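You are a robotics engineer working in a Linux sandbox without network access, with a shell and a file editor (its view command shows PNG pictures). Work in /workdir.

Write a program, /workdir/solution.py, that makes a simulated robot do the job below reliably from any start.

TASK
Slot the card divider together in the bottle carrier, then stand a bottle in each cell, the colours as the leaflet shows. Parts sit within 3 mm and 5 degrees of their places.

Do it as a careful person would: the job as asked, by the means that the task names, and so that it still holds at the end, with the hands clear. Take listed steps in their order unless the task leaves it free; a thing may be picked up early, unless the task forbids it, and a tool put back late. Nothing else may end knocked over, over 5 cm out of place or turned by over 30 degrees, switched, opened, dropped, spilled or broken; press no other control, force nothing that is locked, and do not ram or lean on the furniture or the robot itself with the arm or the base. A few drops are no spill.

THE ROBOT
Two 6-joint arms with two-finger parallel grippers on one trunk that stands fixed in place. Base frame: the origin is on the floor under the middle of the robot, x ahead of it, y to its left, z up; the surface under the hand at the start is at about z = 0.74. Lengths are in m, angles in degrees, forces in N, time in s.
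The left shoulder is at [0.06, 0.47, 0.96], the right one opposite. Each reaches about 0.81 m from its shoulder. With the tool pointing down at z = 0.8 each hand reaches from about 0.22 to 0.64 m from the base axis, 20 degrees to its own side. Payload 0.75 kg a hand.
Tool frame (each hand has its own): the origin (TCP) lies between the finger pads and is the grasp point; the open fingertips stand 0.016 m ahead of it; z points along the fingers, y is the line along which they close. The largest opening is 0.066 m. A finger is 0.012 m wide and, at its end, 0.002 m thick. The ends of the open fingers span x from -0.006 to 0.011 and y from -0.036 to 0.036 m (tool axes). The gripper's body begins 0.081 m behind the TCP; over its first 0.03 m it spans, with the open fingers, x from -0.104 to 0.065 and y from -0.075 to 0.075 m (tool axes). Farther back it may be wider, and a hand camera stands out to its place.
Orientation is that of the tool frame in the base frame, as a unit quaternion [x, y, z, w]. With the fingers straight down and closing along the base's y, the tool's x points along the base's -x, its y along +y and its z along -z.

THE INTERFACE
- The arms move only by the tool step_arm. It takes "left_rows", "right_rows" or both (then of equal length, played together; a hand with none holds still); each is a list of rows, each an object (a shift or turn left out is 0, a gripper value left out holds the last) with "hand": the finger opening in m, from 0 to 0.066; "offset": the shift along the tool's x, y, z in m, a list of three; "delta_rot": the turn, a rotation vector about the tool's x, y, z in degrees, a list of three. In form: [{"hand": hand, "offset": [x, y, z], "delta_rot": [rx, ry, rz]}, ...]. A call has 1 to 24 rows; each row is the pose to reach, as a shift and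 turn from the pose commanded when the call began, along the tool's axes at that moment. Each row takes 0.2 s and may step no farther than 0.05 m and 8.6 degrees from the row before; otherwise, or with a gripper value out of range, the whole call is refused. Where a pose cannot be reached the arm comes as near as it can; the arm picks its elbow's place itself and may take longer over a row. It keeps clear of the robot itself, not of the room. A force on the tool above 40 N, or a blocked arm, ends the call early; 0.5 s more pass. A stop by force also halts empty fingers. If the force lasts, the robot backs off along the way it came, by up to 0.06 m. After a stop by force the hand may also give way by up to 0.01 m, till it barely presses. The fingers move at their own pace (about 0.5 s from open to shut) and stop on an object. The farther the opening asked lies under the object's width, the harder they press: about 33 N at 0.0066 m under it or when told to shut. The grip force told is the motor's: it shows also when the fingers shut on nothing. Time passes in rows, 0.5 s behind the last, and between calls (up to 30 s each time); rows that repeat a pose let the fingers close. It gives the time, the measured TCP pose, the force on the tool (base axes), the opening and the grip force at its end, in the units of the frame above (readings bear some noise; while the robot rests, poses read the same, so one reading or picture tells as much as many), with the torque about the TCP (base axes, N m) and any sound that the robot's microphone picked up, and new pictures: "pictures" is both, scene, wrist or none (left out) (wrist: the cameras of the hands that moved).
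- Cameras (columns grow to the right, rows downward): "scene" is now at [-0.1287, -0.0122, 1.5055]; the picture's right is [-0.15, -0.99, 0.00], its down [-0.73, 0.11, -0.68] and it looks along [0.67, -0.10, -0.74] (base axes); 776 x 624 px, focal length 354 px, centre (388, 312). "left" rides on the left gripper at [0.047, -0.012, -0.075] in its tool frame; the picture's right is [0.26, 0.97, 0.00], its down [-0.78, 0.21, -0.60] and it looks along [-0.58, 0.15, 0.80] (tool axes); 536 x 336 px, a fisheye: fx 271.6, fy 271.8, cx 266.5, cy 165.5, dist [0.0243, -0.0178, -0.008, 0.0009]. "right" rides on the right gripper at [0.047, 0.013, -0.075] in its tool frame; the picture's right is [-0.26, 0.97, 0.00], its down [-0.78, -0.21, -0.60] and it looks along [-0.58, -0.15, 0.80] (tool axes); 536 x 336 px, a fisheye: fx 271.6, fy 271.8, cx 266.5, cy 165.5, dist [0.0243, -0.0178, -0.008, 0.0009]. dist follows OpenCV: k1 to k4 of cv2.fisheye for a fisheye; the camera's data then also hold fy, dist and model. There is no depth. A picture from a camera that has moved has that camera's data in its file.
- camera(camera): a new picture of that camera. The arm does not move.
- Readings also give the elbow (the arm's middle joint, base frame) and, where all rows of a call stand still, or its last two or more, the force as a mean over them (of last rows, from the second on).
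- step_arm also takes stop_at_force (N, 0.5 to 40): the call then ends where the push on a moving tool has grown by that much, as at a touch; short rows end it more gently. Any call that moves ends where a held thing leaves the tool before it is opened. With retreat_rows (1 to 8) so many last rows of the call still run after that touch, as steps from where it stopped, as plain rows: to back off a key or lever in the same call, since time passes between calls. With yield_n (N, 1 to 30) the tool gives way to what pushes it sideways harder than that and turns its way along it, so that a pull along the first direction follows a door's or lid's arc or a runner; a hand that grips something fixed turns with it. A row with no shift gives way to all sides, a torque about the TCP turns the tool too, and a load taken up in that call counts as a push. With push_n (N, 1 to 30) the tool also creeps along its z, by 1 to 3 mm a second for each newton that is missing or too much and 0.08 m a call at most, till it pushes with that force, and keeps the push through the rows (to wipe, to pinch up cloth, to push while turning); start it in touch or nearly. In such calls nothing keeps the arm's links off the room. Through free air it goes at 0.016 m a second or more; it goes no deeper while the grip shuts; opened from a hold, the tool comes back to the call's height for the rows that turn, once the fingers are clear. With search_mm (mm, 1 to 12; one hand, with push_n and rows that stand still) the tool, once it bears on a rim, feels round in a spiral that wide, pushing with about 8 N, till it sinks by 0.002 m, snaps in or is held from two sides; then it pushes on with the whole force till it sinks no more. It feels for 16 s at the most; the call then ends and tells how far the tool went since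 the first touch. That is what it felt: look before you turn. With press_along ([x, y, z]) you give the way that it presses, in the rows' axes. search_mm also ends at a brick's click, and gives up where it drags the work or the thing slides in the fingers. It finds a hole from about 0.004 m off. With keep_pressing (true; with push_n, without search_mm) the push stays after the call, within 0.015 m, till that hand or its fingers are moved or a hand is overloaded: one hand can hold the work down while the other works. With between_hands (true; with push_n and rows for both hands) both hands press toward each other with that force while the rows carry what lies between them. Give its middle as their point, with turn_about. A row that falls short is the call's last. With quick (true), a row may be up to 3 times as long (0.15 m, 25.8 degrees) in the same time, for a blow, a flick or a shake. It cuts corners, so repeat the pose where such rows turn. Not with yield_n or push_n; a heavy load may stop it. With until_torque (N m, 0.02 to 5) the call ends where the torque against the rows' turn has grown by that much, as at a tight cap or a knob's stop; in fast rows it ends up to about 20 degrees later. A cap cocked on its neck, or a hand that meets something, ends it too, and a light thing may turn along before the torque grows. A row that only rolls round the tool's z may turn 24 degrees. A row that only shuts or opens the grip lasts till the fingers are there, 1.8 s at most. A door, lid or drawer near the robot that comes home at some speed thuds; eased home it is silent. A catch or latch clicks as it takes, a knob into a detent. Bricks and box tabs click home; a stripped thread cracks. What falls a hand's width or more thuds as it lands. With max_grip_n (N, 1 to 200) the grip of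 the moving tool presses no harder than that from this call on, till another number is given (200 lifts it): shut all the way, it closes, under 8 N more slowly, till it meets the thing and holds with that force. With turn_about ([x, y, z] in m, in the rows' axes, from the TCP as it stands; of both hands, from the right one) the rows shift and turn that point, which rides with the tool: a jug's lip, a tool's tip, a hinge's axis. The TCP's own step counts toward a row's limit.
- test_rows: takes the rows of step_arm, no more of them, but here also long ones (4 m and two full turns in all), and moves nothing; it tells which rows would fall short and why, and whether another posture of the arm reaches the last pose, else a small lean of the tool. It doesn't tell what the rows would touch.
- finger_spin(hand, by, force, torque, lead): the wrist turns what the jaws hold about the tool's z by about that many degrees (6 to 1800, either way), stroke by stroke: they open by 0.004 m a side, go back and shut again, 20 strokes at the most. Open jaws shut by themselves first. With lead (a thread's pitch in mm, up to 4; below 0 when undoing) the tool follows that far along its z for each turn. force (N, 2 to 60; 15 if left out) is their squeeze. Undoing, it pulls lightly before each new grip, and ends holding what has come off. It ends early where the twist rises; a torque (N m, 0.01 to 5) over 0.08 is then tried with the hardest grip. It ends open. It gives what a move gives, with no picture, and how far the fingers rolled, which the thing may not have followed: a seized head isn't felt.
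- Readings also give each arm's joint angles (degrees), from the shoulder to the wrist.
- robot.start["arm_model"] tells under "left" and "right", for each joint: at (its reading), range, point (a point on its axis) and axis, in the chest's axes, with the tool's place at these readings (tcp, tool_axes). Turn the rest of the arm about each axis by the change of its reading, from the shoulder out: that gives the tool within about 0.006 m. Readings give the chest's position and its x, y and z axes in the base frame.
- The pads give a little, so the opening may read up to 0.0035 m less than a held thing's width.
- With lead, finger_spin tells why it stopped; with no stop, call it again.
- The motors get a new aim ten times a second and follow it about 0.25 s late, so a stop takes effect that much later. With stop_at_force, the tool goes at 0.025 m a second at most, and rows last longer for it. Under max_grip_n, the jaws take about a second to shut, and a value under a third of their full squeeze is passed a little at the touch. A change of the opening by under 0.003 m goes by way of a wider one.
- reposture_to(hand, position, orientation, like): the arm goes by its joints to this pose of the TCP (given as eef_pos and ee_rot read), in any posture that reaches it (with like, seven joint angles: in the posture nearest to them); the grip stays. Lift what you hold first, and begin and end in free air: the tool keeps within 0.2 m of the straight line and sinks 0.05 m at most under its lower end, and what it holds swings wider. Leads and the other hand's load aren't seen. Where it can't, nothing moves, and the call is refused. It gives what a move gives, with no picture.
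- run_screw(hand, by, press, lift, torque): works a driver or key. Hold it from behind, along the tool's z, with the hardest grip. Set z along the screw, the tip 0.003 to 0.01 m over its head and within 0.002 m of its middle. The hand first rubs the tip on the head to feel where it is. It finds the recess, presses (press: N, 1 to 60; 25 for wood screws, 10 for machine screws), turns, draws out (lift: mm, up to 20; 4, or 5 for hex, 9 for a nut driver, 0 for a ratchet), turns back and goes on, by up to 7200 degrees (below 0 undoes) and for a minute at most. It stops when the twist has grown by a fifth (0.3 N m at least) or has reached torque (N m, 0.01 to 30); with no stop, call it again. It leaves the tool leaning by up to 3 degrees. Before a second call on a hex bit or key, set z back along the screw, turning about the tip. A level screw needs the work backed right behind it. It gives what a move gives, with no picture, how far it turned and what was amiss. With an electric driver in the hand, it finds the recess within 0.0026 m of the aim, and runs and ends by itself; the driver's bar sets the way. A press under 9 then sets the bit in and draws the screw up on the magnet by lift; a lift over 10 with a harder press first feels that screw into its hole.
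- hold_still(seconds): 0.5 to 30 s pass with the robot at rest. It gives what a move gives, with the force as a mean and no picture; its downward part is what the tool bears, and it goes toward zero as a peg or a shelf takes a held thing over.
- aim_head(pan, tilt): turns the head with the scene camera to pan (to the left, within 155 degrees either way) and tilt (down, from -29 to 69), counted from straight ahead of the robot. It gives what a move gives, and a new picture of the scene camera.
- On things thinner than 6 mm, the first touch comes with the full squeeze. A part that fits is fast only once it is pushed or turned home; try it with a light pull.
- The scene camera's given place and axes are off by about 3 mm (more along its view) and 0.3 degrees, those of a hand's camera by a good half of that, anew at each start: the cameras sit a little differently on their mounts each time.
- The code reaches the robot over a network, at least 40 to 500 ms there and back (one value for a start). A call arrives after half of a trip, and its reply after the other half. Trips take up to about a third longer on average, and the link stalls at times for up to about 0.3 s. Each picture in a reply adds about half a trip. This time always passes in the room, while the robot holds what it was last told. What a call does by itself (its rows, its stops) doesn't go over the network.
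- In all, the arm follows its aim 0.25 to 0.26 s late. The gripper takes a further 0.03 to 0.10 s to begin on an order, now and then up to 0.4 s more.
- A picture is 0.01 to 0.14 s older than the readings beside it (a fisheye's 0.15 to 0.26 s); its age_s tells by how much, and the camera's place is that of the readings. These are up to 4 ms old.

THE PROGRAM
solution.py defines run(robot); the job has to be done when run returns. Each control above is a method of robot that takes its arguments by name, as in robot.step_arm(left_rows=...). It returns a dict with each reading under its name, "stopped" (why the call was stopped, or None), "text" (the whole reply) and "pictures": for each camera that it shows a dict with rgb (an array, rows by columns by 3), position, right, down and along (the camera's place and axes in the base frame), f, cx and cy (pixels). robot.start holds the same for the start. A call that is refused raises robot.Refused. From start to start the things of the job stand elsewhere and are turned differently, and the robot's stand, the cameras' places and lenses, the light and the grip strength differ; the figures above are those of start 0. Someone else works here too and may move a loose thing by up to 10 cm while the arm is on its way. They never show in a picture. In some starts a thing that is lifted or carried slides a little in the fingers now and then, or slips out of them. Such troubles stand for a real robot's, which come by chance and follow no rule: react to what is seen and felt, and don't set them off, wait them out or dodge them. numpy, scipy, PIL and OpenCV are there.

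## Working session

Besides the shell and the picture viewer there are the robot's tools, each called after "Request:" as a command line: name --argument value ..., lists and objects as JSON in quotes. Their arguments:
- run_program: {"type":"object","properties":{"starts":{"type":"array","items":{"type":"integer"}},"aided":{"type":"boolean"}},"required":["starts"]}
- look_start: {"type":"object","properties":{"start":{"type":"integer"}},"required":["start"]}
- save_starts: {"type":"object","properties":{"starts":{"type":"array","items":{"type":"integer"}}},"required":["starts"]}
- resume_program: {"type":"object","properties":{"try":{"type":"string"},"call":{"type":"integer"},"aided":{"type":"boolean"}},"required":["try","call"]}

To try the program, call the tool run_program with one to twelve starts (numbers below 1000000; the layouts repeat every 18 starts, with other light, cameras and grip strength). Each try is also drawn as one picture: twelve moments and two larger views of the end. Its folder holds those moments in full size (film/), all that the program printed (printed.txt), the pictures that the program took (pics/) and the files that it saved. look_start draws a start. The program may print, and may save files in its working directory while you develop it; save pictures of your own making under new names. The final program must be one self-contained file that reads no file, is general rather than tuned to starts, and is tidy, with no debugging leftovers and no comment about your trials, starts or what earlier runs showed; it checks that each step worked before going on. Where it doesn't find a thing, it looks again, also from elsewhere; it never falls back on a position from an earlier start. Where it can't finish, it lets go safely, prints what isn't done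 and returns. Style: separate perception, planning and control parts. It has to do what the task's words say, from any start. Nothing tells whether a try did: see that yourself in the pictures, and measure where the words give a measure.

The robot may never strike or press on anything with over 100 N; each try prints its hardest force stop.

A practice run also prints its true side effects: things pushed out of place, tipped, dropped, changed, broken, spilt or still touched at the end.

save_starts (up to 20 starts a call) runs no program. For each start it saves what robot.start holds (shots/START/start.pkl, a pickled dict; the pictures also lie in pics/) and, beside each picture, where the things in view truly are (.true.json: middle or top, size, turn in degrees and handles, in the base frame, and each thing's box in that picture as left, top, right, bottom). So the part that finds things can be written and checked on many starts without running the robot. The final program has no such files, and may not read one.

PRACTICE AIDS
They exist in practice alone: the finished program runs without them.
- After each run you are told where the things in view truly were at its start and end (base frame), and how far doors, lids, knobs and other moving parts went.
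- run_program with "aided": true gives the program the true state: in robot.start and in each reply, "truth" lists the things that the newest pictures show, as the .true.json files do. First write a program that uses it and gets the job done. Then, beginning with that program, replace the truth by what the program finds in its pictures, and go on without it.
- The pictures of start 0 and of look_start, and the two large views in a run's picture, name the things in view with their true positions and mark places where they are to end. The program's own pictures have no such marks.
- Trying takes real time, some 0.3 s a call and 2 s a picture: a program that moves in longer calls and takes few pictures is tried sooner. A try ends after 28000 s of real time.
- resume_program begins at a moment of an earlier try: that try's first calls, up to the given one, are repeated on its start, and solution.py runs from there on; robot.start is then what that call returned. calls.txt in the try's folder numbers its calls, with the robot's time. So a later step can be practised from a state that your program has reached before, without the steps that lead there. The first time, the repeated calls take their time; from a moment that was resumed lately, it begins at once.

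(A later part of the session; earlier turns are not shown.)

```bash
cd /workdir && cat src/h_job.py dev/wrap.py dev/build.sh dev/ed.py; ls dev dev/x runs
```

```text
# ======================================================================================================================
# Control: the job
# ======================================================================================================================

HEAD_AIMS = [(-6, 50), (12, 46), (-22, 54)]
OVERVIEWS = {"left": [(0.42, 0.28), (0.62, 0.28), (0.62, 0.05)],
             "right": [(0.33, -0.1), (0.62, -0.14), (0.62, -0.42), (0.36, -0.42)]}
CALIBRATION_VIEWS = 5
MOST_STEPS, MOST_TROUBLES = 150, 6


class Job:
    def __init__(self, robot):
        self.robot, self.table = robot, Table()
        self.rig = Rig(robot, self.table)
        self.scene = None
        self.surveys = 0

    def find_carrier(self):
        """With the arms out of the way, find the carrier in the scene camera, turning the head if need be."""
        table = self.table
        for arm in self.rig.arms:
            self.rig.park(arm, right_of_way=True)
        for pan, tilt in HEAD_AIMS:
            self.robot.aim_head(pan=pan, tilt=tilt)
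            self.scene = self.rig.scene_view()
            if table.find_fixtures([self.scene]):
                return
        raise NotSeen("the carrier or the leaflet is not to be seen")

    def calibrate(self, arm):
        """Look at the carrier from several postures to learn how the arm truly stands."""
        views = []
        for _ in range(2 * CALIBRATION_VIEWS):
            if len(arm.calibration.sightings) >= CALIBRATION_VIEWS:
                return views
            goal = plan_calibration_view(arm.calibration, arm.q, self.table.carrier, self.rig.room(arm))
            if goal is not None:
                self.rig.travel(arm, goal)
                views += self.rig.look([arm], self.table.landmarks, [], [self.table.carrier])
        raise Trouble(f"the {arm.side} hand's camera does not show the carrier well enough")

    def overview(self, arm):
        """Pictures of the arm's half of the table, from somewhat other places at each survey."""
        views, table = [], self.table
        aside = rot(Z, 2.4 * self.surveys) @ X * min(self.surveys, 1) * 0.05
        for x, y in OVERVIEWS[arm.side]:
            goal = plan_overview(arm.calibration, arm.q, aside + [x, y, TABLE + 0.06], table.carrier, self.rig.room(arm))
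            if goal is not None:
                self.rig.travel(arm, goal)
                views += self.rig.look([arm], table.landmarks, [table.carrier_play()])
        return views

    def survey(self):
        """Find all parts with the hands' cameras, looking again from elsewhere while one is missing."""
        table, views = self.table, []
        self.find_carrier()
        for _ in range(3):
            for arm in reversed(self.rig.arms):
                self.rig.park(self.rig.other(arm), right_of_way=True)
                views += self.calibrate(arm) + self.overview(arm)
            self.surveys += 1
            table.take_stock(views)
            if not table.lacking():
                self.rig.surveyed = True
                return
        raise Trouble("no part found for the " + ", ".join(place.name for place in table.lacking()))

    def holding(self):
        """The load of the hand that has one, and how that hand stands."""
        arm = next((arm for arm in self.rig.arms if arm.load), None)
        return (arm.load, Station(arm.chain, arm.load.pose, inverse(arm.in_hand), arm.q[None])) if arm else (None, None)

    def spots(self):
        things = self.table.things(self.holding()[0])
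        return [spot for spot in free_spots(things) if looks_bare(self.scene, spot, things)]

    def step(self):
        """Do the one thing that brings the next open place nearer to being filled."""
        rig, table = self.rig, self.table
        for arm in rig.arms:
            arm.chain.slack = np.eye(4)
        load, held = self.holding()
        plan = plan_step([arm.chain for arm in rig.arms], table, self.spots(), load, held)
        if plan is None:
            raise Trouble(f"no way to fill the {table.open_places[0].name}")
        thing, place, legs = plan
        if not load:
            take(rig, thing, legs[0].start)
        elif len(legs) == 1 and place:
            Insertion(rig, legs[0].end, place).carry_out()
        elif thing.kind == "bottle":
            set_down(rig, legs[0].end)
        else:
            hand_over(rig, legs[0].end, legs[1].start)

    def lift_hands(self):
        for arm in self.rig.arms:
            if arm.load and not arm.feels(arm.load.kind):
                arm.let_go(OPENING_INSIDE[arm.load.kind])
            lowest = arm.load.pose[2, 3] if arm.load else arm.pose[2, 3] - 0.03
            if lowest < TABLE + RISES[-1] - 0.01:
                arm.rise(TABLE + RISES[-1] - lowest)
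            arm.anchor()

    def recover(self, trouble):
        """Lift the hands clear, and have the table surveyed anew unless a part is still in hand."""
        self.lift_hands()
        if not self.holding()[0]:
            self.rig.surveyed = False
        elif isinstance(trouble, NotSeen):
            self.find_carrier()

    def work(self):
        """Fill the places one by one; give up where one and the same place has seen too many troubles."""
        troubles, trouble = Counter(), Trouble()
        for _ in range(MOST_STEPS):
            places = self.table.open_places
            if not places or troubles[places[0]] > MOST_TROUBLES:
                break
            try:
                if trouble:
                    self.recover(trouble)
                trouble = None
                if self.rig.surveyed:
                    self.step()
                else:
                    self.survey()
            except (Trouble, self.robot.Refused) as error:
                print(f"Trouble: {error}.")
                trouble = error
                troubles[places[0]] += 1

    def withdraw(self):
        """Put down what a hand still holds, and take the hands away."""
        self.lift_hands()
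        load, held = self.holding()
        if load:
            legs = plan_aside([held.chain], self.table, load, self.spots(), held)
            if legs:
                set_down(self.rig, legs[0].end)
        for arm in self.rig.arms:
            self.rig.park(arm, right_of_way=True)

    def finish(self):
        try:
            self.withdraw()
        except (Trouble, self.robot.Refused) as error:
            print(f"Trouble: {error}.")
        if self.table.open_places:
            print("Not done: nothing sits in the " + ", ".join(place.name for place in self.table.open_places) + ".")
        else:
            print("Done: the divider and all bottles are in place.")


def run(robot):
    job = Job(robot)
    job.work()
    job.finish()


# ---------------------------------------------------------------- development tracing (never in the final file)
import pickle as _pk, time as _tm, traceback as _tb, builtins as _bi
np.set_printoptions(precision=1, suppress=True, linewidth=220)
_U = np.r_[[MM] * 3, [DEG] * 3]
class _D: f = None; n = 0; t = 0; log = []; truth = []; last = {}; job = None; fresh = []
def say(*a): _bi.print(f"[{_D.n} {_D.t:.0f}s]", *a, file=_D.f, flush=True)
def print(*a): _bi.print(*a); say("!!", *a)
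class _Rec:
    def __init__(s, r): s.r, s.start, s.Refused = r, r.start, r.Refused
    def __getattr__(s, name):
        def call(**k):
            try: o = getattr(s.r, name)(**k)
            except s.Refused as e: _D.log.append((name, k, str(e))); raise
            _D.n += 1; _D.t = o.get("t") or _D.t
            if name == "hold_still": _D.fresh = []
            if o.get("truth") and o.get("pictures"): _D.truth = o["truth"]; _D.fresh += [t for t in o["truth"] if t not in _D.fresh]
            if "left_eef_pos" in o: _D.last = o
            _D.log.append((name, k, dict(o, pictures={c: {a: b for a, b in p.items() if a != "rgb"} for c, p in (o.get("pictures") or {}).items()})))
            if o.get("stopped") or "sound" in o["text"]: say("STOP/SOUND", o.get("stopped"), [l for l in o["text"].split("\n") if "sound" in l])
            return {a: b for a, b in o.items() if a != "truth"}
        return call
_KIND = {"long divider strip": "long", "short divider strip": "short", "miniature bottle": "bottle", "bottle carrier": "carrier"}
def _true(t, pool=None):
    m = carry(t.pose, Z * SIZE[t.kind][2] / 2); c = [x for x in (pool or _D.fresh) if _KIND.get(x["name"]) == t.kind]
    if not c: return None, None
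    x = min(c, key=lambda x: np.linalg.norm(m - x["centre"])); return x, m - x["centre"]
def _err(t, pool=None):
    car = _D.job.table.carrier; x, e = _true(t, pool); cx, ce = _true(car, pool)
    if ce is not None: _D.off = ce
    if x is None: return ""
    if t is car: return f"true{x['centre'][:2]}{x['yaw']:.0f} off{e / MM}"
    return f"err{(e - getattr(_D, 'off', 0)) / MM} lean {lean(t.pose) / DEG:.1f}/{x['tilt']}"
def _wrap(owner, name, after=None, before=None):
    f = owner[name] if isinstance(owner, dict) else getattr(owner, name)
    def g(*a, **k):
        b = before(*a, **k) if before else None
        r = f(*a, **k)
        if after: after(r, b, *a, **k)
        return r
    owner.__setitem__(name, g) if isinstance(owner, dict) else setattr(owner, name, g)
def _loc(r, b, views, things, plays, others, sought):
    say("  look", r, " | ".join(f"{t.name} {[round(float(support([v], t, others)), 2) for v in views]} {_err(t)}" for t in things),
        "moved", *[twist_between(T, p.members[0].pose, p.pivot) / _U for T, p in zip(b, plays)])
_wrap(globals(), "locate", _loc, lambda v, t, plays, o, s: [p.members[0].pose for p in plays])
def _fol(r, b, arm, path, opening=None, free=True):
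    T = arm.chain.true_pose(path[-1])
    say("    mv", arm.side[0], len(path), "free" if free else "touch", T[:3, 3] / MM, "e", twist_between(T, arm.pose, T[:3, 3]) / _U, "F", _D.last[arm.side + "_wrist_force"], "q", (arm.q / DEG).round())
_wrap(Arm, "follow", _fol)
_wrap(Arm, "grip", lambda r, b, arm, o: say("    grip", arm.side[0], o, arm.opening, "e", twist_between(b, arm.pose, b[:3, 3]) / _U, "F", _D.last[arm.side + "_wrist_force"]), lambda arm, o: arm.pose)
def _ps(r, b, *a):
    say("PLAN %.1fs" % (_tm.process_time() - b), r and (r[0].name, r[0].pose[:3, 3] / MM, r[1] and r[1].name, [(l.start.chain.side, round(np.arccos(-l.start.grasp[2, 2]) / DEG), round(float(l.cost), 1)) for l in r[2]]))
_wrap(globals(), "plan_step", _ps, lambda *a: _tm.process_time())
def _fp(r, b, table, views):
    pool = [t for e in _D.log[-90:] if isinstance(e[2], dict) for t in e[2].get("truth") or []]
    say("PARTS %.1fs" % (_tm.process_time() - b), len(views))
    for t in table.loose: say("   ", t.name, t.pose[:2, 3] / MM, round(float(likeness(nearest_views(views, t.top, table.things(t)), t, table.things())), 2), _err(t, pool))
_wrap(Table, "take_stock", _fp, lambda *a: _tm.process_time())
_wrap(globals(), "read_leaflet", lambda r, b, *a: say("LEAFLET", r))
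_wrap(Insertion, "release", lambda r, b, ins: say("SEAT", ins.part.name, ins.place.name, "%.1f" % (ins.table.misfit(ins.part, ins.place) / MM), (ins.part.pose[:3, 3] - ins.table.in_carrier(ins.place.offset)[:3, 3]) / MM, _err(ins.part)))
_wrap(Job, "__init__", lambda r, b, job, robot: setattr(_D, "job", job))
_run = run
def run(robot, out="trace.txt", log="log.pkl"):
    _D.f = open(out, "w"); _D.log = []; _D.n = 0; _D.fresh = robot.start.get("truth") or []
    try: _run(_Rec(robot))
    except Exception: print("CRASH", _tb.format_exc()[-900:])
    finally:
        say("END cpu", _tm.process_time())
        if log: _pk.dump((robot.start, _D.log), open(log, "wb"))
#!/bin/bash
# build.sh [extra dev files]: development build; build.sh final: the plain program
cd /workdir
if [ "$1" = final ]; then cat src/*.py > solution.py; else cat src/*.py dev/wrap.py "$@" > solution.py; fi
python3 -c "import ast;ast.parse(open('solution.py').read())" && wc -l solution.py
def sub(f,a,b):
    import glob;f=glob.glob('/workdir/src/'+f+'*.py')[0] if len(f)==1 else f
    s=open(f).read();assert s.count(a)==1,(f,s.count(a),a);open(f,'w').write(s.replace(a,b))
def block(f,a,z,b):
    """replace from the start of a up to (not including) z"""
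    import glob;f=glob.glob('/workdir/src/'+f+'*.py')[0] if len(f)==1 else f
    s=open(f).read();assert s.count(a)==1,(f,s.count(a),a);i=s.index(a);j=s.index(z,i+1) if z else len(s);open(f,'w').write(s[:i]+b+s[j:])
dev:
a.png
b.png
bench.py
bench_hook.py
build.sh
c.png
cal0.pkl
dry.py
dry0.txt
dry1.txt
dry10.txt
dry11.txt
dry12.txt
dry13.txt
dry14.txt
dry15.txt
dry16.txt
dry17.txt
dry2.txt
dry3.txt
dry4.txt
dry5.txt
dry6.txt
dry7.txt
dry8.txt
dry9.txt
dryA.out
dryB.out
e1.py
ed.py
f1.py
f2.py
f3.py
f4.py
g1.py
k0.py
lib.py
ls7.py
lt.py
m0.png
m1.png
m2.png
mont.py
p1.py
p2.py
p3.py
p4.py
poses3.pkl
replay.py
res.pkl
s1.py
s2.py
s3.py
sl.py
t1.py
t2.py
t3.py
t4.py
t5.py
t6.py
t7.py
tile.py
v0.py
v1.py
v2.py
v3.py
wrap.py
x

dev/x:
base.py
e1.py
e2.py
e3.py
few.py

runs:
002_start3
003_start0
004_start0
004_start1
005_start1
006_start1
007_start0
008_start0
009_start0
009_start13
009_start2
009_start6
010_start0
010_start10
010_start11
010_start12
010_start4
010_start5
010_start6
010_start7
010_start8
010_start9
```

```bash
cd /workdir && sed -n 26,92p src/c_fit.py; cat dev/bench.py dev/bench_hook.py dev/replay.py dev/sl.py dev/x/few.py
```

```text
    return pose(picture["position"], u @ v)


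class Lens:
    """Projection of one camera; a hand's camera also knows its mount, and so what the fingers hide."""

    def __init__(self, picture, mount=None):
        self.shape = picture["rgb"].shape[:2]
        self.focal = np.array([picture["f"], picture.get("fy", picture["f"])])
        self.centre = np.array([picture["cx"], picture["cy"]])
        self.fisheye = picture.get("dist")
        self.mount = mount
        self.masks = {}

    def project(self, points):
        """Pixels of points given in the camera's frame."""
        radius = np.linalg.norm(points[..., :2], axis=-1, keepdims=True) + 1e-12
        angle = np.minimum(np.arctan2(radius, points[..., 2:]), 1.4)
        if self.fisheye is None:
            out = np.tan(angle)
        else:
            out = angle * np.polyval(np.r_[self.fisheye[::-1], 1], angle ** 2)
        return self.centre + self.focal * points[..., :2] * out / radius

    def mask(self, opening):
        """The pixels that show the room."""
        key = round(opening / MM)
        if key not in self.masks:
            mask = np.ones(self.shape, np.uint8)
            if self.mount is not None:
                pixels = np.moveaxis(np.indices(self.shape)[::-1], 0, -1)
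                mask[np.linalg.norm((pixels - self.centre) / self.focal, axis=-1) > 1.03] = 0
                for corners, side in itertools.product(FINGER_HULLS, (-1, 1)):
                    corners = carry(inverse(self.mount), (corners + Y * opening / 2) * [1, side, 1])
                    points = np.linspace(corners[:, None], corners[None], 8).reshape(-1, 3)
                    cv2.fillConvexPoly(mask, cv2.convexHull(self.project(points).astype(np.int32)), 0)
            self.masks[key] = cv2.erode(mask, np.ones((9, 9)), borderValue=0).astype(bool)
        return self.masks[key]

    def shows(self, pixels, opening):
        return at_pixels(self.mask(opening), pixels)


def at_pixels(image, pixels):
    """Values of the nearest pixels; the picture's border stands for all that lies beyond it."""
    columns = np.clip(pixels[..., 0] + 0.5, 0, image.shape[1] - 1).astype(np.intp)
    return image[np.clip(pixels[..., 1] + 0.5, 0, image.shape[0] - 1).astype(np.intp), columns]


def hidden(eye, points, things, balls=None):
    """Which points are hidden from the eye by the things or the balls."""
    rays = points - eye
    blocked = np.zeros(len(points), bool)
    for T, half, _ in (solid for thing in things for solid in thing.solids()):
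        origin, way = (eye - T[:3, 3]) @ T[:3, :3], rays @ T[:3, :3] + 1e-12
        near, far = ((s * np.sign(way) * half - origin) / way for s in (-1, 1))
        blocked |= (near.max(1) < np.minimum(far.min(1), 0.99)) & (far.min(1) > 0)
    if balls is not None:
        centres, length = balls[0] - eye, np.linalg.norm(rays, axis=1, keepdims=True)
        along = unit(rays) @ centres.T
        miss = (centres ** 2).sum(1) - along ** 2
        blocked |= ((along > 0) & (along < length) & (miss < balls[1] ** 2)).any(1)
    return blocked


class View:
    """A picture with its camera's pose, the balls of the arms in it, and colours relative to the table's."""
"""bench.py [swivel deg] [kinds]: refit stored looks with current source; errors against truth by class"""
from lib import *
from multiprocessing import Pool
import collections,os
cv2.setNumThreads(1)
SW=float(sys.argv[1]) if len(sys.argv)>1 else 0;SEL=sys.argv[2].split(',') if len(sys.argv)>2 else None
RUNS=[r.split('/')[-2] for r in sorted(glob.glob('/workdir/runs/%s/looks.pkl'%os.environ.get('R','010*')))]
def one(a):
    run,e=a;views,things,plays,others,sought=revive(e['args']);b=things[0];car=[t for t in others if t.kind=='carrier'][0]
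    held=b in plays[0].members;z=b.pose[2,3]-TABLE;cls=('hover' if z>.04 and car in things else 'incell' if car in things else 'carried') if held else 'seat' if car in things else 'take'
    if SW and cls not in('hover','carried'):return
    exec(open('/workdir/dev/bench_hook.py').read(),globals(),locals_:=dict(locals()));ok=locals_['ok']
    tr=lambda t:min([x for x in e['truth'] if KIND.get(x['name'])==t.kind] or [None],key=lambda x:x and np.linalg.norm(carry(t.pose,Z*SIZE[t.kind][2]/2)-x['centre']))
    x,c=tr(b),tr(car)
    if not x or not c:return
    err=(carry(b.pose,Z*SIZE[b.kind][2]/2)-x['centre']-np.r_[car.pose[:2,3]-c['centre'][:2],0])/MM
    return (cls,b.colour or b.kind),(np.hypot(*err[:2]),abs(err[2]),abs(lean(b.pose)/DEG-x['tilt']),ok,support(views,b,others,0),support(views,b,others,1)),f"{run}:{e['n']}"
if __name__=='__main__':
    J=[(r,e) for r in RUNS for e in looks(r) if e['what']=='look' and (t:=e['args'][1][0])['kind'] in('bottle','long','short') and (not SEL or t['kind'] in SEL or t['colour'] in SEL)]
    D=collections.defaultdict(list)
    with Pool(2) as p:
        for r in p.imap(one,J,8):
            if r:D[r[0]].append(r[1:])
    for k in sorted(D):
        v=np.array([x[0] for x in D[k]]);bad=[x[1][4:].replace('start','')+'(%.0f,%.0f,%.0f)'%x[0][:3] for x in D[k] if x[0][0]>2.6 or x[0][1]>4 or x[0][2]>2.5 or not x[0][3]]
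        print('%-7s %-5s n%3d xy %.2f/%.1f z %.1f/%.1f tilt %.1f/%.1f fail %d sup %.2f %.2f'%(*k,len(v),np.sqrt((v[:,0]**2).mean()),v[:,0].max(),v[:,1].mean(),v[:,1].max(),v[:,2].mean(),v[:,2].max(),(v[:,3]==0).sum(),*v[:,4:].mean(0)),len(bad),*bad[:3])
ok=locate(views,things,plays,others,sought)
"""replay.py RUN...: replays a run with its own solution.py and stores every locate()/take_stock() input in RUN/looks.pkl"""
import sys,pickle,cv2,types,numpy as np,os
class Stop(BaseException):pass
class Replay:
    class Refused(Exception):pass
    def __init__(s,run): s.run=run;s.start,s.log=pickle.load(open(run+'/log.pkl','rb'));s.i=0;s.n=0;s.names=sorted((f for f in os.listdir(run+'/pics') if f.endswith('png') and not f.startswith('000')),key=lambda f:int(f.split('_')[0]))
    def __getattr__(s,name):
        def call(**k):
            if s.i>=len(s.log) or s.log[s.i][0]!=name: print('diverged',s.i,name);raise Stop
            o=s.log[s.i][2];s.i+=1
            if isinstance(o,str):raise s.Refused(o)
            s.n+=1;o=dict(o,pictures={c:dict(p) for c,p in o['pictures'].items()})
            for c,p in o['pictures'].items():
                f=f'/workdir/{s.run}/pics/'+s.names.pop(0);assert c in f;p['rgb']=cv2.imread(f)[...,::-1].copy();s.last=f
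            return o
        return call
for run in sys.argv[1:]:
    m=types.ModuleType('sol');sys.modules['sol']=m;exec(compile(open(run+'/solution.py').read(),'sol','exec'),m.__dict__);R=Replay(run);out=[]
    vi=m.View.__init__
    def init(s,*a,vi=vi,**k):vi(s,*a,**k);s.file=R.last
    m.View.__init__=init
    def dump(x,ids):
        if isinstance(x,(list,tuple)):return [dump(y,ids) for y in x]
        if isinstance(x,m.Play):return dict(T='play',members=dump(x.members,ids),spread=x.spread.copy(),pivot=x.pivot.copy())
        if id(x) not in ids:
            ids[id(x)]=dict(T='thing',kind=x.kind,pose=x.pose.copy(),colour=x.colour) if isinstance(x,m.Thing) else dict(T='view',file=x.file,pose=x.pose.copy(),balls=x.balls,opening=x.opening,lens={k:v for k,v in vars(x.lens).items() if k!='masks'})
        return ids[id(x)]
    loc=m.locate
    def locate(*a,loc=loc,**k):
        e=dict(n=R.n,what='look',args=dump(a[:5],{}),truth=list(m._D.fresh),carrier=dump(m._D.job.table.carrier,{}));e['ok']=loc(*a,**k);e['after']=dump(a[:5],{});out.append(e);return e['ok']
    m.locate=locate
    fp=m.Table.take_stock
    def take_stock(t,views,*a,fp=fp):
        out.append(dict(n=R.n,what='parts',args=dump([views,t.things(*t.loose),m._D.job.scene],{}),truth=[t for e in R.log[max(R.i-90,0):R.i] if isinstance(e[2],dict) for t in e[2].get('truth') or []]));return fp(t,views,*a)
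    m.Table.take_stock=take_stock
    so=sys.stdout;sys.stdout=open(os.devnull,'w')
    try:m.run(R,'/tmp/replay.txt',None);sys.stdout=so
    except Stop:sys.stdout=so;print(run,'diverged at',R.n,'of',len(R.log))
    pickle.dump(out,open(run+'/looks.pkl','wb'));print(run,len(out),[e['n'] for e in out if not e.get('ok',1)])
"""sl.py scale cols run:n ...: refit stored looks with the current source and draw them"""
from lib import *
sc=float(sys.argv[1]);ims=[]
for a in sys.argv[3:]:
    run,n=a.split(':');e=[e for e in looks(run) if e['n']==int(n) and e['what']=='look'][0];views,things,plays,others,sought=revive(e['args'])
    ok=locate(views,things,plays,others,sought);print(a,ok,[(t.name,[round(float(support([v],t,others)),2) for v in views]) for t in things])
    for v in views:
        im=paint(v,things,others,sc);c=(v.project((things[0].top+things[0].pose[:3,3])/2)*sc).astype(int);x=np.clip(c[0]-200,0,im.shape[1]-400);y=np.clip(c[1]-200,0,max(im.shape[0]-400,0))
        im=im[y:y+400,x:x+400].copy();cv2.putText(im,a,(5,15),0,.5,(0,255,255));ims.append(im)
tile(ims,int(sys.argv[2]))
MOST_TROUBLES = 2
```

```bash
cd /workdir/dev && cat lib.py && OMP_NUM_THREADS=1 python3 bench.py && python3 sl.py 2 4 010_start0:331 010_start0:335 010_start8:$(grep -B0 "SEAT clear" ../runs/010_start8/trace.txt | head -1 | sed 's/\[\([0-9]*\).*/\1/') 010_start0:327; grep -n "clear" ../runs/010_start8/trace.txt | cut -c1-260 | head -30
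```

```text
import glob,pickle,sys,time,json
for _f in sorted(glob.glob('/workdir/src/*.py')): exec(compile(open(_f).read(),_f,'exec'))
np.set_printoptions(precision=2,suppress=True,linewidth=200)
U=np.r_[[MM]*3,[DEG]*3]
def paint(view,things,others=(),sc=1,mask=True,text=''):
    im=np.clip(view.colours*120,0,255).astype(np.uint8)[...,::-1]
    im=cv2.resize(im,None,fx=sc,fy=sc,interpolation=cv2.INTER_CUBIC)
    if mask:
        m=cv2.resize(view.lens.mask(view.opening).astype(np.uint8),None,fx=sc,fy=sc)
        cv2.drawContours(im,cv2.findContours(m,cv2.RETR_LIST,cv2.CHAIN_APPROX_SIMPLE)[0],-1,(255,128,0),1)
    for t in things:
        o=Outline(view,t,list({*things,*others}),t.top)
        for (u,v),h in zip(o.pixels,o.hits()):
            cv2.circle(im,(int(((u+.5)*sc-.5)*16),int(((v+.5)*sc-.5)*16)),12,(0,255,255) if h>.5 else (0,0,255),-1,cv2.LINE_AA,4)
    cv2.putText(im,text,(5,15),0,.5,(0,255,255))
    return im
def tile(ims,cols,out='/workdir/dev/a.png'):
    h=max(i.shape[0] for i in ims);w=max(i.shape[1] for i in ims)
    ims=[cv2.copyMakeBorder(i,0,h-i.shape[0],0,w-i.shape[1],0) for i in ims]
    while len(ims)%cols: ims.append(np.zeros_like(ims[0]))
    cv2.imwrite(out,np.vstack([np.hstack(ims[i:i+cols]) for i in range(0,len(ims),cols)]))
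KIND={'long divider strip':'long','short divider strip':'short','miniature bottle':'bottle','bottle carrier':'carrier'}
def layout(i):
    seen={}
    for f in glob.glob(f'/workdir/shots/{i%18}/pics/*.true.json'):
        for t in json.load(open(f))['things']:
            if t['name'] in KIND:seen[tuple(t['centre'])]=Thing(KIND[t['name']],on_table(*t['centre'][:2],t['yaw']*DEG,.002*('carr' in t['name'])))
    return list(seen.values())
def revive(x,ids=None):
    ids={} if ids is None else ids
    if isinstance(x,list):return [revive(y,ids) for y in x]
    if x['T']=='play':return Play(revive(x['members'],ids),x['spread'],x['pivot'])
    if id(x) not in ids:
        if x['T']=='thing':ids[id(x)]=Thing(x['kind'],x['pose'],x['colour'])
        else:
            L=Lens.__new__(Lens);L.__dict__.update(x['lens'],masks={});v=ids[id(x)]=View(cv2.imread(x['file'])[...,::-1],L,x['pose'],x['balls'],x['opening']);v.file=x['file']
    return ids[id(x)]
def looks(run): return pickle.load(open(f'/workdir/runs/{run}/looks.pkl','rb'))
carried amber n  4 xy 1.25/1.6 z 0.9/1.9 tilt 0.5/0.8 fail 0 sup 0.36 0.87 0
carried blue  n  5 xy 3.07/5.3 z 1.5/2.0 tilt 1.5/4.5 fail 0 sup 0.79 0.73 2 10:538(5,2,4) 6:321(4,2,1)
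carried clear n  5 xy 11.22/24.9 z 3.7/12.2 tilt 4.4/19.6 fail 0 sup 0.81 0.00 1 0:371(25,12,20)
carried green n  1 xy 1.19/1.2 z 1.2/1.2 tilt 0.8/0.8 fail 0 sup 0.49 0.87 0
hover   amber n 24 xy 0.84/1.9 z 1.0/2.1 tilt 0.8/2.5 fail 0 sup 0.41 0.70 0
hover   blue  n 21 xy 1.31/2.1 z 0.8/3.7 tilt 0.6/1.3 fail 0 sup 0.74 0.71 0
hover   clear n 26 xy 5.73/17.6 z 1.6/8.0 tilt 2.1/14.3 fail 0 sup 0.80 0.49 5 0:331(7,4,4) 0:335(6,4,4) 0:348(18,8,14)
hover   green n 20 xy 0.86/1.5 z 0.5/1.4 tilt 0.5/1.0 fail 0 sup 0.58 0.81 0
hover   long  n 14 xy 0.54/0.7 z 0.6/1.2 tilt 0.3/0.6 fail 0 sup 0.60 0.90 0
hover   short n 46 xy 0.85/4.2 z 0.5/1.1 tilt 0.4/0.9 fail 0 sup 0.78 0.82 1 11:162(4,0,0)
incell  amber n 16 xy 0.88/1.9 z 1.8/9.3 tilt 0.7/3.1 fail 1 sup 0.42 0.59 4 10:338(0,1,1) 10:367(2,7,1) 7:325(1,9,0)
incell  blue  n 12 xy 1.02/1.7 z 0.6/1.3 tilt 0.5/1.0 fail 0 sup 0.78 0.80 0
incell  clear n 16 xy 1.80/2.8 z 0.9/1.7 tilt 0.7/2.6 fail 0 sup 0.83 0.35 3 7:389(2,1,3) 8:398(3,0,0) 8:413(3,1,0)
incell  green n 15 xy 0.91/1.3 z 0.7/2.0 tilt 0.5/0.9 fail 0 sup 0.58 0.85 0
incell  long  n  8 xy 1.47/3.3 z 0.5/1.6 tilt 0.4/0.6 fail 0 sup 0.72 0.76 1 9:87(3,1,0)
incell  short n 22 xy 1.35/2.8 z 0.4/1.1 tilt 0.5/1.4 fail 0 sup 0.92 0.69 1 12:159(3,0,1)
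seat    amber n 14 xy 0.69/1.2 z 0.0/0.0 tilt 0.0/0.0 fail 0 sup 0.41 0.67 0
seat    blue  n 12 xy 0.83/1.3 z 0.0/0.0 tilt 0.0/0.0 fail 0 sup 0.79 0.93 0
seat    clear n 16 xy 1.50/4.7 z 0.0/0.0 tilt 0.0/0.0 fail 0 sup 0.79 0.25 2 11:404(3,0,0) 7:400(5,0,0)
seat    green n 15 xy 0.68/1.1 z 0.0/0.0 tilt 0.0/0.0 fail 0 sup 0.55 0.94 0
seat    long  n  8 xy 1.07/1.4 z 0.2/0.8 tilt 0.4/0.8 fail 0 sup 0.84 0.81 0
seat    short n 22 xy 0.70/1.2 z 0.2/0.5 tilt 0.2/0.5 fail 0 sup 0.93 0.74 0
take    amber n 38 xy 1.25/3.8 z 0.0/0.0 tilt 0.0/0.0 fail 0 sup 0.26 0.92 1 10:457(4,0,0)
take    blue  n 36 xy 1.09/1.9 z 0.0/0.0 tilt 0.0/0.0 fail 0 sup 0.77 0.88 0
take    clear n 37 xy 5.17/30.2 z 1.3/47.0 tilt 2.4/90.0 fail 1 sup 0.82 0.00 4 0:377(30,47,90) 7:612(3,0,0) 7:615(3,0,0)
take    green n 27 xy 1.15/2.6 z 0.0/0.0 tilt 0.0/0.0 fail 0 sup 0.34 0.92 0
take    long  n 25 xy 54.85/197.3 z 0.0/1.2 tilt 0.0/0.0 fail 2 sup 0.86 0.80 3 0:69(3,0,0) 5:127(190,0,0) 5:158(197,0,0)
take    short n 54 xy 1.51/3.5 z 0.1/2.6 tilt 0.1/0.6 fail 0 sup 0.91 0.86 5 0:101(3,0,0) 7:178(3,0,0) 7:225(3,0,0)
010_start0:331 True [('clear bottle', [0.83, 0.27]), ('carrier', [0.8, 0.95]), ('mat', [0.96, 0.97])]
010_start0:335 True [('clear bottle', [0.83, 0.24]), ('carrier', [0.91, 0.87]), ('mat', [0.97, 0.97])]
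010_start8:390 True [('clear bottle', [0.92, 0.33]), ('carrier', [0.97, 0.84]), ('mat', [0.98, 0.96])]
39:[62 129s] LEAFLET ['clear', 'green', 'amber', 'blue', 'blue', 'amber', 'green', 'clear']
51:[62 129s]     clear bottle [ 358.6 -344.8] 0.8 err[-0.9 -0.1 -0.5] lean 0.0/0
52:[62 129s]     clear bottle [287.2 -99.6] 0.66 err[-0.3 -0.9 -0.5] lean 0.0/0
78:[94 195s] PLAN 4.6s ('clear bottle', array([287.2, -99.6, 740. ]), None, [('right', 35, 0.9)])
80:[97 206s]   look True clear bottle [0.89] err[ 0.4  0.3 -0.5] lean 0.0/0 moved [ 0.  -0.1  0.1 -0.   0.   0. ] [0.1 1.5 0.  0.  0.  0. ]
82:[100 210s]   look True clear bottle [0.74] err[ 0.5  0.7 -0.5] lean 0.0/0 moved [ 0.  -0.   0.2  0.  -0.  -0. ] [0.1 0.4 0.  0.  0.  0. ]
86:[103 216s] PLAN 1.3s ('clear bottle', array([287.1, -98.1, 898.7]), None, [('right', 35, 0.5)])
89:[107 227s]   look True clear bottle [0.79] err[-1.2  0.2 -2.6] lean 0.4/0 moved [ 0. -0.  0. -0. -0.  0.] [-0.2  0.5 -1.4 -0.1  0.   0. ]
94:[113 235s]   look True clear bottle [0.88] err[-2.1 -0.3 -0.5] lean 0.0/0 moved [ 0.  -0.   0.1 -0.  -0.   0. ] [-0.1  0.3  0.   0.   0.  -0. ]
281:[347 655s] PLAN 0.7s ('clear bottle', array([ 358.6, -344.8,  740. ]), 'front cell 1', [('right', 35, 1.3)])
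283:[350 662s]   look True clear bottle [0.89] err[ 0.3 -0.1 -0.5] lean 0.0/0 moved [-0. -0.  0. -0.  0. -0.] [0.8 0.1 0.  0.  0.  0. ]
285:[353 666s]   look True clear bottle [0.85] err[ 0.4 -0.2 -0.5] lean 0.0/0 moved [ 0.   0.   0.1  0.  -0.  -0. ] [ 0.1 -0.1  0.   0.   0.   0. ]
289:[356 673s] PLAN 0.3s ('clear bottle', array([ 358.8, -345.6,  900.5]), 'front cell 1', [('right', 35, 0.8)])
294:[364 693s]   look True clear bottle [0.9, 0.47] err[ 0.4 -0.6 -0.5] lean 0.8/0 | carrier [0.96, 0.85] true[0.467, -0.101]-90 off[ 1.8 -0.6  0.5] | mat [0.96, 0.96]  moved [-0.   0.1  0.2  0.1  0.  -0. ] [ 0.2  0.1 -0.1 -0.  -0.   0. ] [-0.3  0.1  0.   0.  
298:[370 699s]   look True clear bottle [0.93, 0.49] err[ 1.  -0.7 -1.2] lean 0.7/1 | carrier [0.91, 0.86] true[0.467, -0.101]-90 off[ 1.7 -0.5  0.5] | mat [0.96, 0.96]  moved [-0.1 -0.   0.2  0.1  0.  -0. ] [ 0.1  0.1 -0.3 -0.   0.   0. ] [-0.   0.1  0.   0. 
305:[379 711s]   look True clear bottle [0.9, 0.41] err[ 1.3  1.6 -1.2] lean 2.2/1 | carrier [0.94, 0.76] true[0.467, -0.101]-90 off[ 1.7 -0.5  0.5] | mat [0.98, 0.96]  moved [-0.3  0.2 -0.3 -0.   0.1  0. ] [-0.   0.2 -0.   0.   0.   0. ] [-0.   0.   0.   0.  
314:[390 724s]   look True clear bottle [0.92, 0.33] err[ 0.1 -0.4 -0.5] lean 0.0/0 | carrier [0.97, 0.84] true[0.467, -0.101]-90 off[ 1.9 -0.5  0.5] | mat [0.98, 0.96]  moved [-0.1  0.1 -0.4  0.   0.  -0. ] [-0.   0.2 -0.   0.   0.   0. ] [ 0.2 -0.   0.   0. 
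315:[390 724s] SEAT clear bottle front cell 1 2.5 [-1.2 -2.2  0. ] err[ 0.1 -0.4 -0.5] lean 0.0/0
321:[398 733s]   look True clear bottle [0.71, 0.44] err[ 1.2  2.3 -0.5] lean 1.4/1 | carrier [0.94, 0.76] true[0.467, -0.101]-90 off[ 1.6 -0.4  0.5] | mat [0.98, 0.96]  moved [ 0.1  0.2 -0.2  0.  -0.   0. ] [-0.   0.2  0.1  0.   0.   0. ] [-0.4  0.   0.   0. 
326:[405 741s]   look True clear bottle [0.92, 0.35] err[ 0.1 -0.4 -0.5] lean 0.0/0 | carrier [0.99, 0.82] true[0.467, -0.101]-90 off[ 1.9 -0.5  0.5] | mat [0.98, 0.96]  moved [ 0.  -0.1 -0.3  0.  -0.   0. ] [0.  0.3 0.1 0.  0.  0. ] [ 0.3 -0.1  0.   0.   0.  
327:[405 741s] SEAT clear bottle front cell 1 2.4 [-1.2 -2.1  0. ] err[ 0.1 -0.4 -0.5] lean 0.0/0
333:[413 750s]   look True clear bottle [0.71, 0.44] err[1.7 2.3 0.9] lean 1.1/1 | carrier [0.96, 0.73] true[0.467, -0.101]-90 off[ 1.7 -0.5  0.5] | mat [0.98, 0.96]  moved [-0.   0.1 -0.3 -0.  -0.  -0. ] [0.  0.1 0.3 0.  0.  0. ] [-0.3  0.   0.   0.   0.  -0.
338:[420 759s]   look True clear bottle [0.92, 0.38] err[ 0.2 -0.4 -0.5] lean 0.0/0 | carrier [0.99, 0.77] true[0.467, -0.101]-90 off[ 2.  -0.5  0.5] | mat [0.98, 0.96]  moved [-0.   0.  -0.2  0.  -0.   0. ] [ 0.2  0.2  0.2  0.  -0.   0. ] [ 0.3 -0.  -0.   0. 
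339:[420 759s] SEAT clear bottle front cell 1 2.4 [-1.  -2.1  0. ] err[ 0.2 -0.4 -0.5] lean 0.0/0
469:[578 993s] PLAN 0.4s ('clear bottle', array([ 659.9, -479.7,  740. ]), 'back cell 4', [('right', 35, 1.0)])
471:[581 1002s]   look True clear bottle [0.89] err[-0.4 -0.3 -0.5] lean 0.0/0 moved [-0.1 -0.  -0.  -0.   0.  -0. ] [ 1.7  0.1  0.   0.   0.  -0. ]
473:[584 1006s]   look True clear bottle [0.81] err[-0.4 -0.7 -0.5] lean 0.0/0 moved [ 0.   0.1 -0.3 -0.   0.  -0. ] [-0.  -0.5  0.   0.   0.  -0. ]
477:[587 1013s] PLAN 0.3s ('clear bottle', array([ 660.7, -483. ,  899.8]), 'back cell 4', [('right', 35, 0.8)])
481:[593 1023s]   look True clear bottle [0.9, 0.64] err[ 0.7 -2.1 -1.2] lean 1.5/1 | carrier [0.95, 0.94] true[0.467, -0.101]-90 off[ 1.9 -0.3  0.5] | mat [0.95, 0.98]  moved [-0.1 -0.4  0.2  0.  -0.  -0. ] [ 0.3  0.1 -0.3 -0.   0.   0. ] [-0.1  0.1  0.   0. 
486:[600 1033s]   look True clear bottle [0.93, 0.56] err[ 0.5 -1.3 -1.4] lean 0.3/1 | carrier [0.92, 0.96] true[0.467, -0.101]-90 off[ 1.9 -0.4  0.5] | mat [0.96, 0.96]  moved [-0.2 -0.2  0.3 -0.   0.   0. ] [ 0.  -0.2 -0.3 -0.   0.  -0. ] [-0.1 -0.1  0.   0.Traceback (most recent call last):
  File "/workdir/dev/sl.py", line 5, in <module>
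    run,n=a.split(':');e=[e for e in looks(run) if e['n']==int(n) and e['what']=='look'][0];views,things,plays,others,sought=revive(e['args'])
                         ~~~~~~~~~~~~~~~~~~~~~~~~~~~~~~~~~~~~~~~~~~~~~~~~~~~~~~~~~~~~~~~^^^
IndexError: list index out of range
```

```bash
cd /workdir/dev && python3 sl.py 2 4 010_start0:331 010_start0:348 010_start8:364 010_start8:398 >/dev/null; sed -n 290,340p ../runs/010_start8/trace.txt | grep -v look | cut -c1-200
```

```text
[358 681s]     mv l 26 free [ 310.9  563.9 1076.6] e [ 1.2  1.2 -1.   0.   0.2 -0.4] F [1.7, 1.1, 1.4] q [ 20. -20. 108.   0.  88.   2.]
[359 684s]     mv r 15 free [ 443.5  -26.7 1036.5] e [-0.1 -1.4 -3.4 -0.3 -0.2  0.2] F [-4.4, -4.0, -2.6] q [ 40.  30.  58.  31.  70. 127.]
[360 690s]     mv l 23 free [286.7  57.3 967.3] e [ 2.  -1.3  1.2  0.   0.1  0.1] F [-1.5, 2.5, -0.4] q [-62.  14.  91.   4.  62. -19.]
[361 692s]     mv r 5 free [443.5 -26.7 978.5] e [-0.2  0.6  0.6 -0.2  0.2  0.5] F [0.6, 0.6, -0.9] q [ 40.  32.  66.  33.  62. 122.]
[365 696s]     mv r 2 free [440.  -23.6 966.8] e [ 2.5 -1.6 -1.7 -0.1 -0.1 -0.5] F [-0.4, -0.9, -0.1] q [ 40.  32.  69.  34.  59. 120.]
[366 697s]     mv r 1 free [440.  -23.6 966.8] e [ 0.5 -0.5 -3.4 -0.2  0.3 -0.1] F [1.6, 1.2, -1.3] q [ 40.  32.  69.  35.  60. 120.]
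[367 698s]     mv r 1 free [440.  -23.6 966.8] e [ 1.3  0.2  0.7 -0.  -0.1  0.2] F [0.3, -0.3, -2.9] q [ 40.  32.  68.  34.  60. 120.]
[371 702s]     mv r 1 free [439.8 -23.5 967. ] e [-0.4  1.6  2.4  0.4 -0.2  0.2] F [1.9, 1.3, -0.9] q [ 40.  32.  68.  35.  60. 120.]
[372 703s]     mv r 1 free [439.8 -23.5 967. ] e [ 0.4 -0.7  0.  -0.1 -0.  -0.2] F [1.2, 1.2, -0.9] q [ 40.  32.  68.  34.  60. 121.]
[373 704s]     mv r 1 free [439.8 -23.5 967. ] e [-0.2 -1.8 -2.8 -0.5  0.5 -0.1] F [-2.4, -2.2, -1.6] q [ 40.  32.  68.  34.  61. 121.]
[374 705s]     mv r 4 touch [439.8 -23.5 947. ] e [ 1.3  0.2  1.3  0.3 -0.2 -0.2] F [0.8, -0.4, 0.8] q [ 40.  33.  70.  36.  57. 118.]
[375 708s]     mv r 8 touch [443.8 -27.4 916. ] e [ 0.6  0.2  0.7  0.3 -0.  -0. ] F [-0.9, -0.1, -0.2] q [ 39.  35.  73.  38.  54. 114.]
[376 710s]     mv r 8 touch [442.8 -26.5 878. ] e [1.1 0.1 0.6 0.4 0.1 0.2] F [0.2, 0.3, 0.7] q [ 39.  38.  76.  41.  50. 110.]
[380 714s]     mv r 2 touch [443.2 -26.6 876.9] e [ 1.6  0.8  0.1  0.3 -0.1 -0.1] F [-3.8, -2.3, -0.9] q [ 40.  38.  74.  38.  51. 113.]
[381 715s]     mv r 1 touch [443.2 -26.6 876.9] e [ 1.1  0.6 -0.6  0.1  0.1 -0. ] F [3.1, 2.9, -2.0] q [ 40.  38.  74.  38.  51. 114.]
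[382 716s]     mv r 1 touch [443.2 -26.6 876.9] e [ 0.8  0.4 -1.   0.1  0.1 -0.1] F [4.2, 2.7, -3.2] q [ 40.  38.  74.  38.  51. 114.]
[383 717s]     mv r 1 touch [443.2 -26.6 876.9] e [ 0.8  0.4 -0.9  0.1  0.1 -0.1] F [3.3, 3.2, -2.3] q [ 40.  38.  74.  38.  51. 114.]
[384 718s]     mv r 1 touch [443.2 -26.6 876.9] e [ 0.8  0.4 -0.8  0.1  0.1 -0.1] F [4.4, 3.0, -2.0] q [ 40.  38.  74.  38.  51. 114.]
[385 719s]     grip r 0.029 0.0294 e [-0.   0.5  1.9  0.1 -0.1 -0. ] F [2.9, 3.9, -1.0]
[386 721s]     mv r 7 free [444.  -25.7 973. ] e [-0.8  1.4  2.4  0.4 -0.2 -0.1] F [-0.6, -0.8, -1.6] q [ 40.  32.  65.  33.  63. 123.]
[387 722s]     grip r 0.066 0.066 e [ 0.5 -0.4  2.  -0.2 -0.3  0.1] F [-0.7, -0.2, -1.8]
[390 724s] SEAT clear bottle front cell 1 2.5 [-1.2 -2.2  0. ] err[ 0.1 -0.4 -0.5] lean 0.0/0
[391 727s]     mv r 5 free [442.  -28.7 904.5] e [ 1.7  1.9  1.3  0.1 -0.2  0.1] F [0.1, 0.2, 2.2] q [ 40.  35.  75.  37.  52. 114.]
[392 728s]     mv r 3 free [442.  -28.7 874.5] e [ 1.9  0.3  1.7  0.1 -0.1 -0.1] F [0.0, -0.2, 0.9] q [ 39.  37.  77.  39.  48. 111.]
[393 729s]     mv r 1 free [442.  -28.7 874.5] e [ 1.2  0.1  0.   0.1 -0.1 -0.1] F [3.6, 1.1, -0.4] q [ 39.  37.  77.  40.  48. 110.]
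[394 730s]     grip r 0.0 0.018 e [-0.6  0.4 -0.3 -0.1 -0.1  0.1] F [1.7, 0.6, 0.8]
[395 731s]     mv r 1 touch [443.2 -26.  877.2] e [-0.2 -0.9 -1.6 -0.3  0.2 -0. ] F [-2.7, -2.9, -0.3] q [ 40.  38.  76.  39.  49. 111.]
[399 735s]     mv r 1 touch [442.9 -26.8 875.3] e [ 0.6 -0.4 -0.1 -0.   0.  -0. ] F [-2.5, -2.2, 0.6] q [ 40.  38.  75.  37.  50. 114.]
[400 736s]     grip r 0.029 0.0292 e [-0.2  0.1 -0.3 -0.3 -0.2  0.1] F [-2.9, -2.4, 1.1]
[401 739s]     mv r 7 free [443.3 -27.1 969.9] e [-1.6 -0.   0.4  0.1  0.   0.2] F [0.8, -0.4, -1.9] q [ 40.  32.  67.  31.  62. 123.]
[402 740s]     grip r 0.066 0.066 e [ 0.2 -0.4  1.1 -0.2 -0.2  0.1] F [0.0, -0.4, -0.5]
[405 741s] SEAT clear bottle front cell 1 2.4 [-1.2 -2.1  0. ] err[ 0.1 -0.4 -0.5] lean 0.0/0
[406 744s]     mv r 5 free [442.  -28.7 904.5] e [1.7 0.1 0.7 0.1 0.2 0.1] F [0.6, -0.2, 1.4] q [ 39.  35.  75.  38.  52. 114.]
[407 746s]     mv r 3 free [442.  -28.7 874.5] e [-0.5 -2.1  2.7  0.3  0.2 -0.2] F [0.8, -0.2, 1.6] q [ 39.  37.  78.  40.  48. 110.]
[408 747s]     mv r 1 free [442.  -28.7 874.5] e [-0.3 -1.2  0.1 -0.4 -0.4  0.3] F [-2.6, -2.7, 0.7] q [ 40.  37.  77.  39.  48. 110.]
[409 748s]     grip r 0.0 0.0187 e [ 0.3  1.1  0.5  0.2 -0.1 -0.2] F [-2.4, -2.3, 0.9]
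[410 749s]     mv r 1 touch [443.2 -26.7 878.1] e [-0.8 -1.7 -2.5 -0.3 -0.3  0.2] F [-2.2, -3.6, -0.9] q [ 40.  37.  77.  39.  48. 111.]
[414 752s]     mv r 1 touch [442.6 -27.7 874.8] e [ 0.   0.1  0.5  0.1 -0.2 -0.3] F [-3.4, -2.8, 0.7] q [ 40.  37.  76.  37.  49. 113.]
[415 754s]     grip r 0.029 0.0289 e [-1.2  0.4 -1.2 -0.2  0.5  0.4] F [-4.2, -3.0, 0.0]
[416 756s]     mv r 7 free [441.5 -27.2 969.1] e [ 0.8 -0.3 -2.3 -0.3  0.  -0.2] F [1.3, -0.6, -1.7] q [ 40.  32.  67.  31.  62. 123.]
[417 757s]     grip r 0.066 0.0654 e [ 0.4  0.2  2.   0.2 -0.2 -0.1] F [1.9, 1.4, -0.6]
[420 759s] SEAT clear bottle front cell 1 2.4 [-1.  -2.1  0. ] err[ 0.2 -0.4 -0.5] lean 0.0/0
[420 759s] PLAN 0.5s ('blue bottle', array([ 570.7, -418.5,  740. ]), 'front cell 4', [('right', 35, 0.8)])
```

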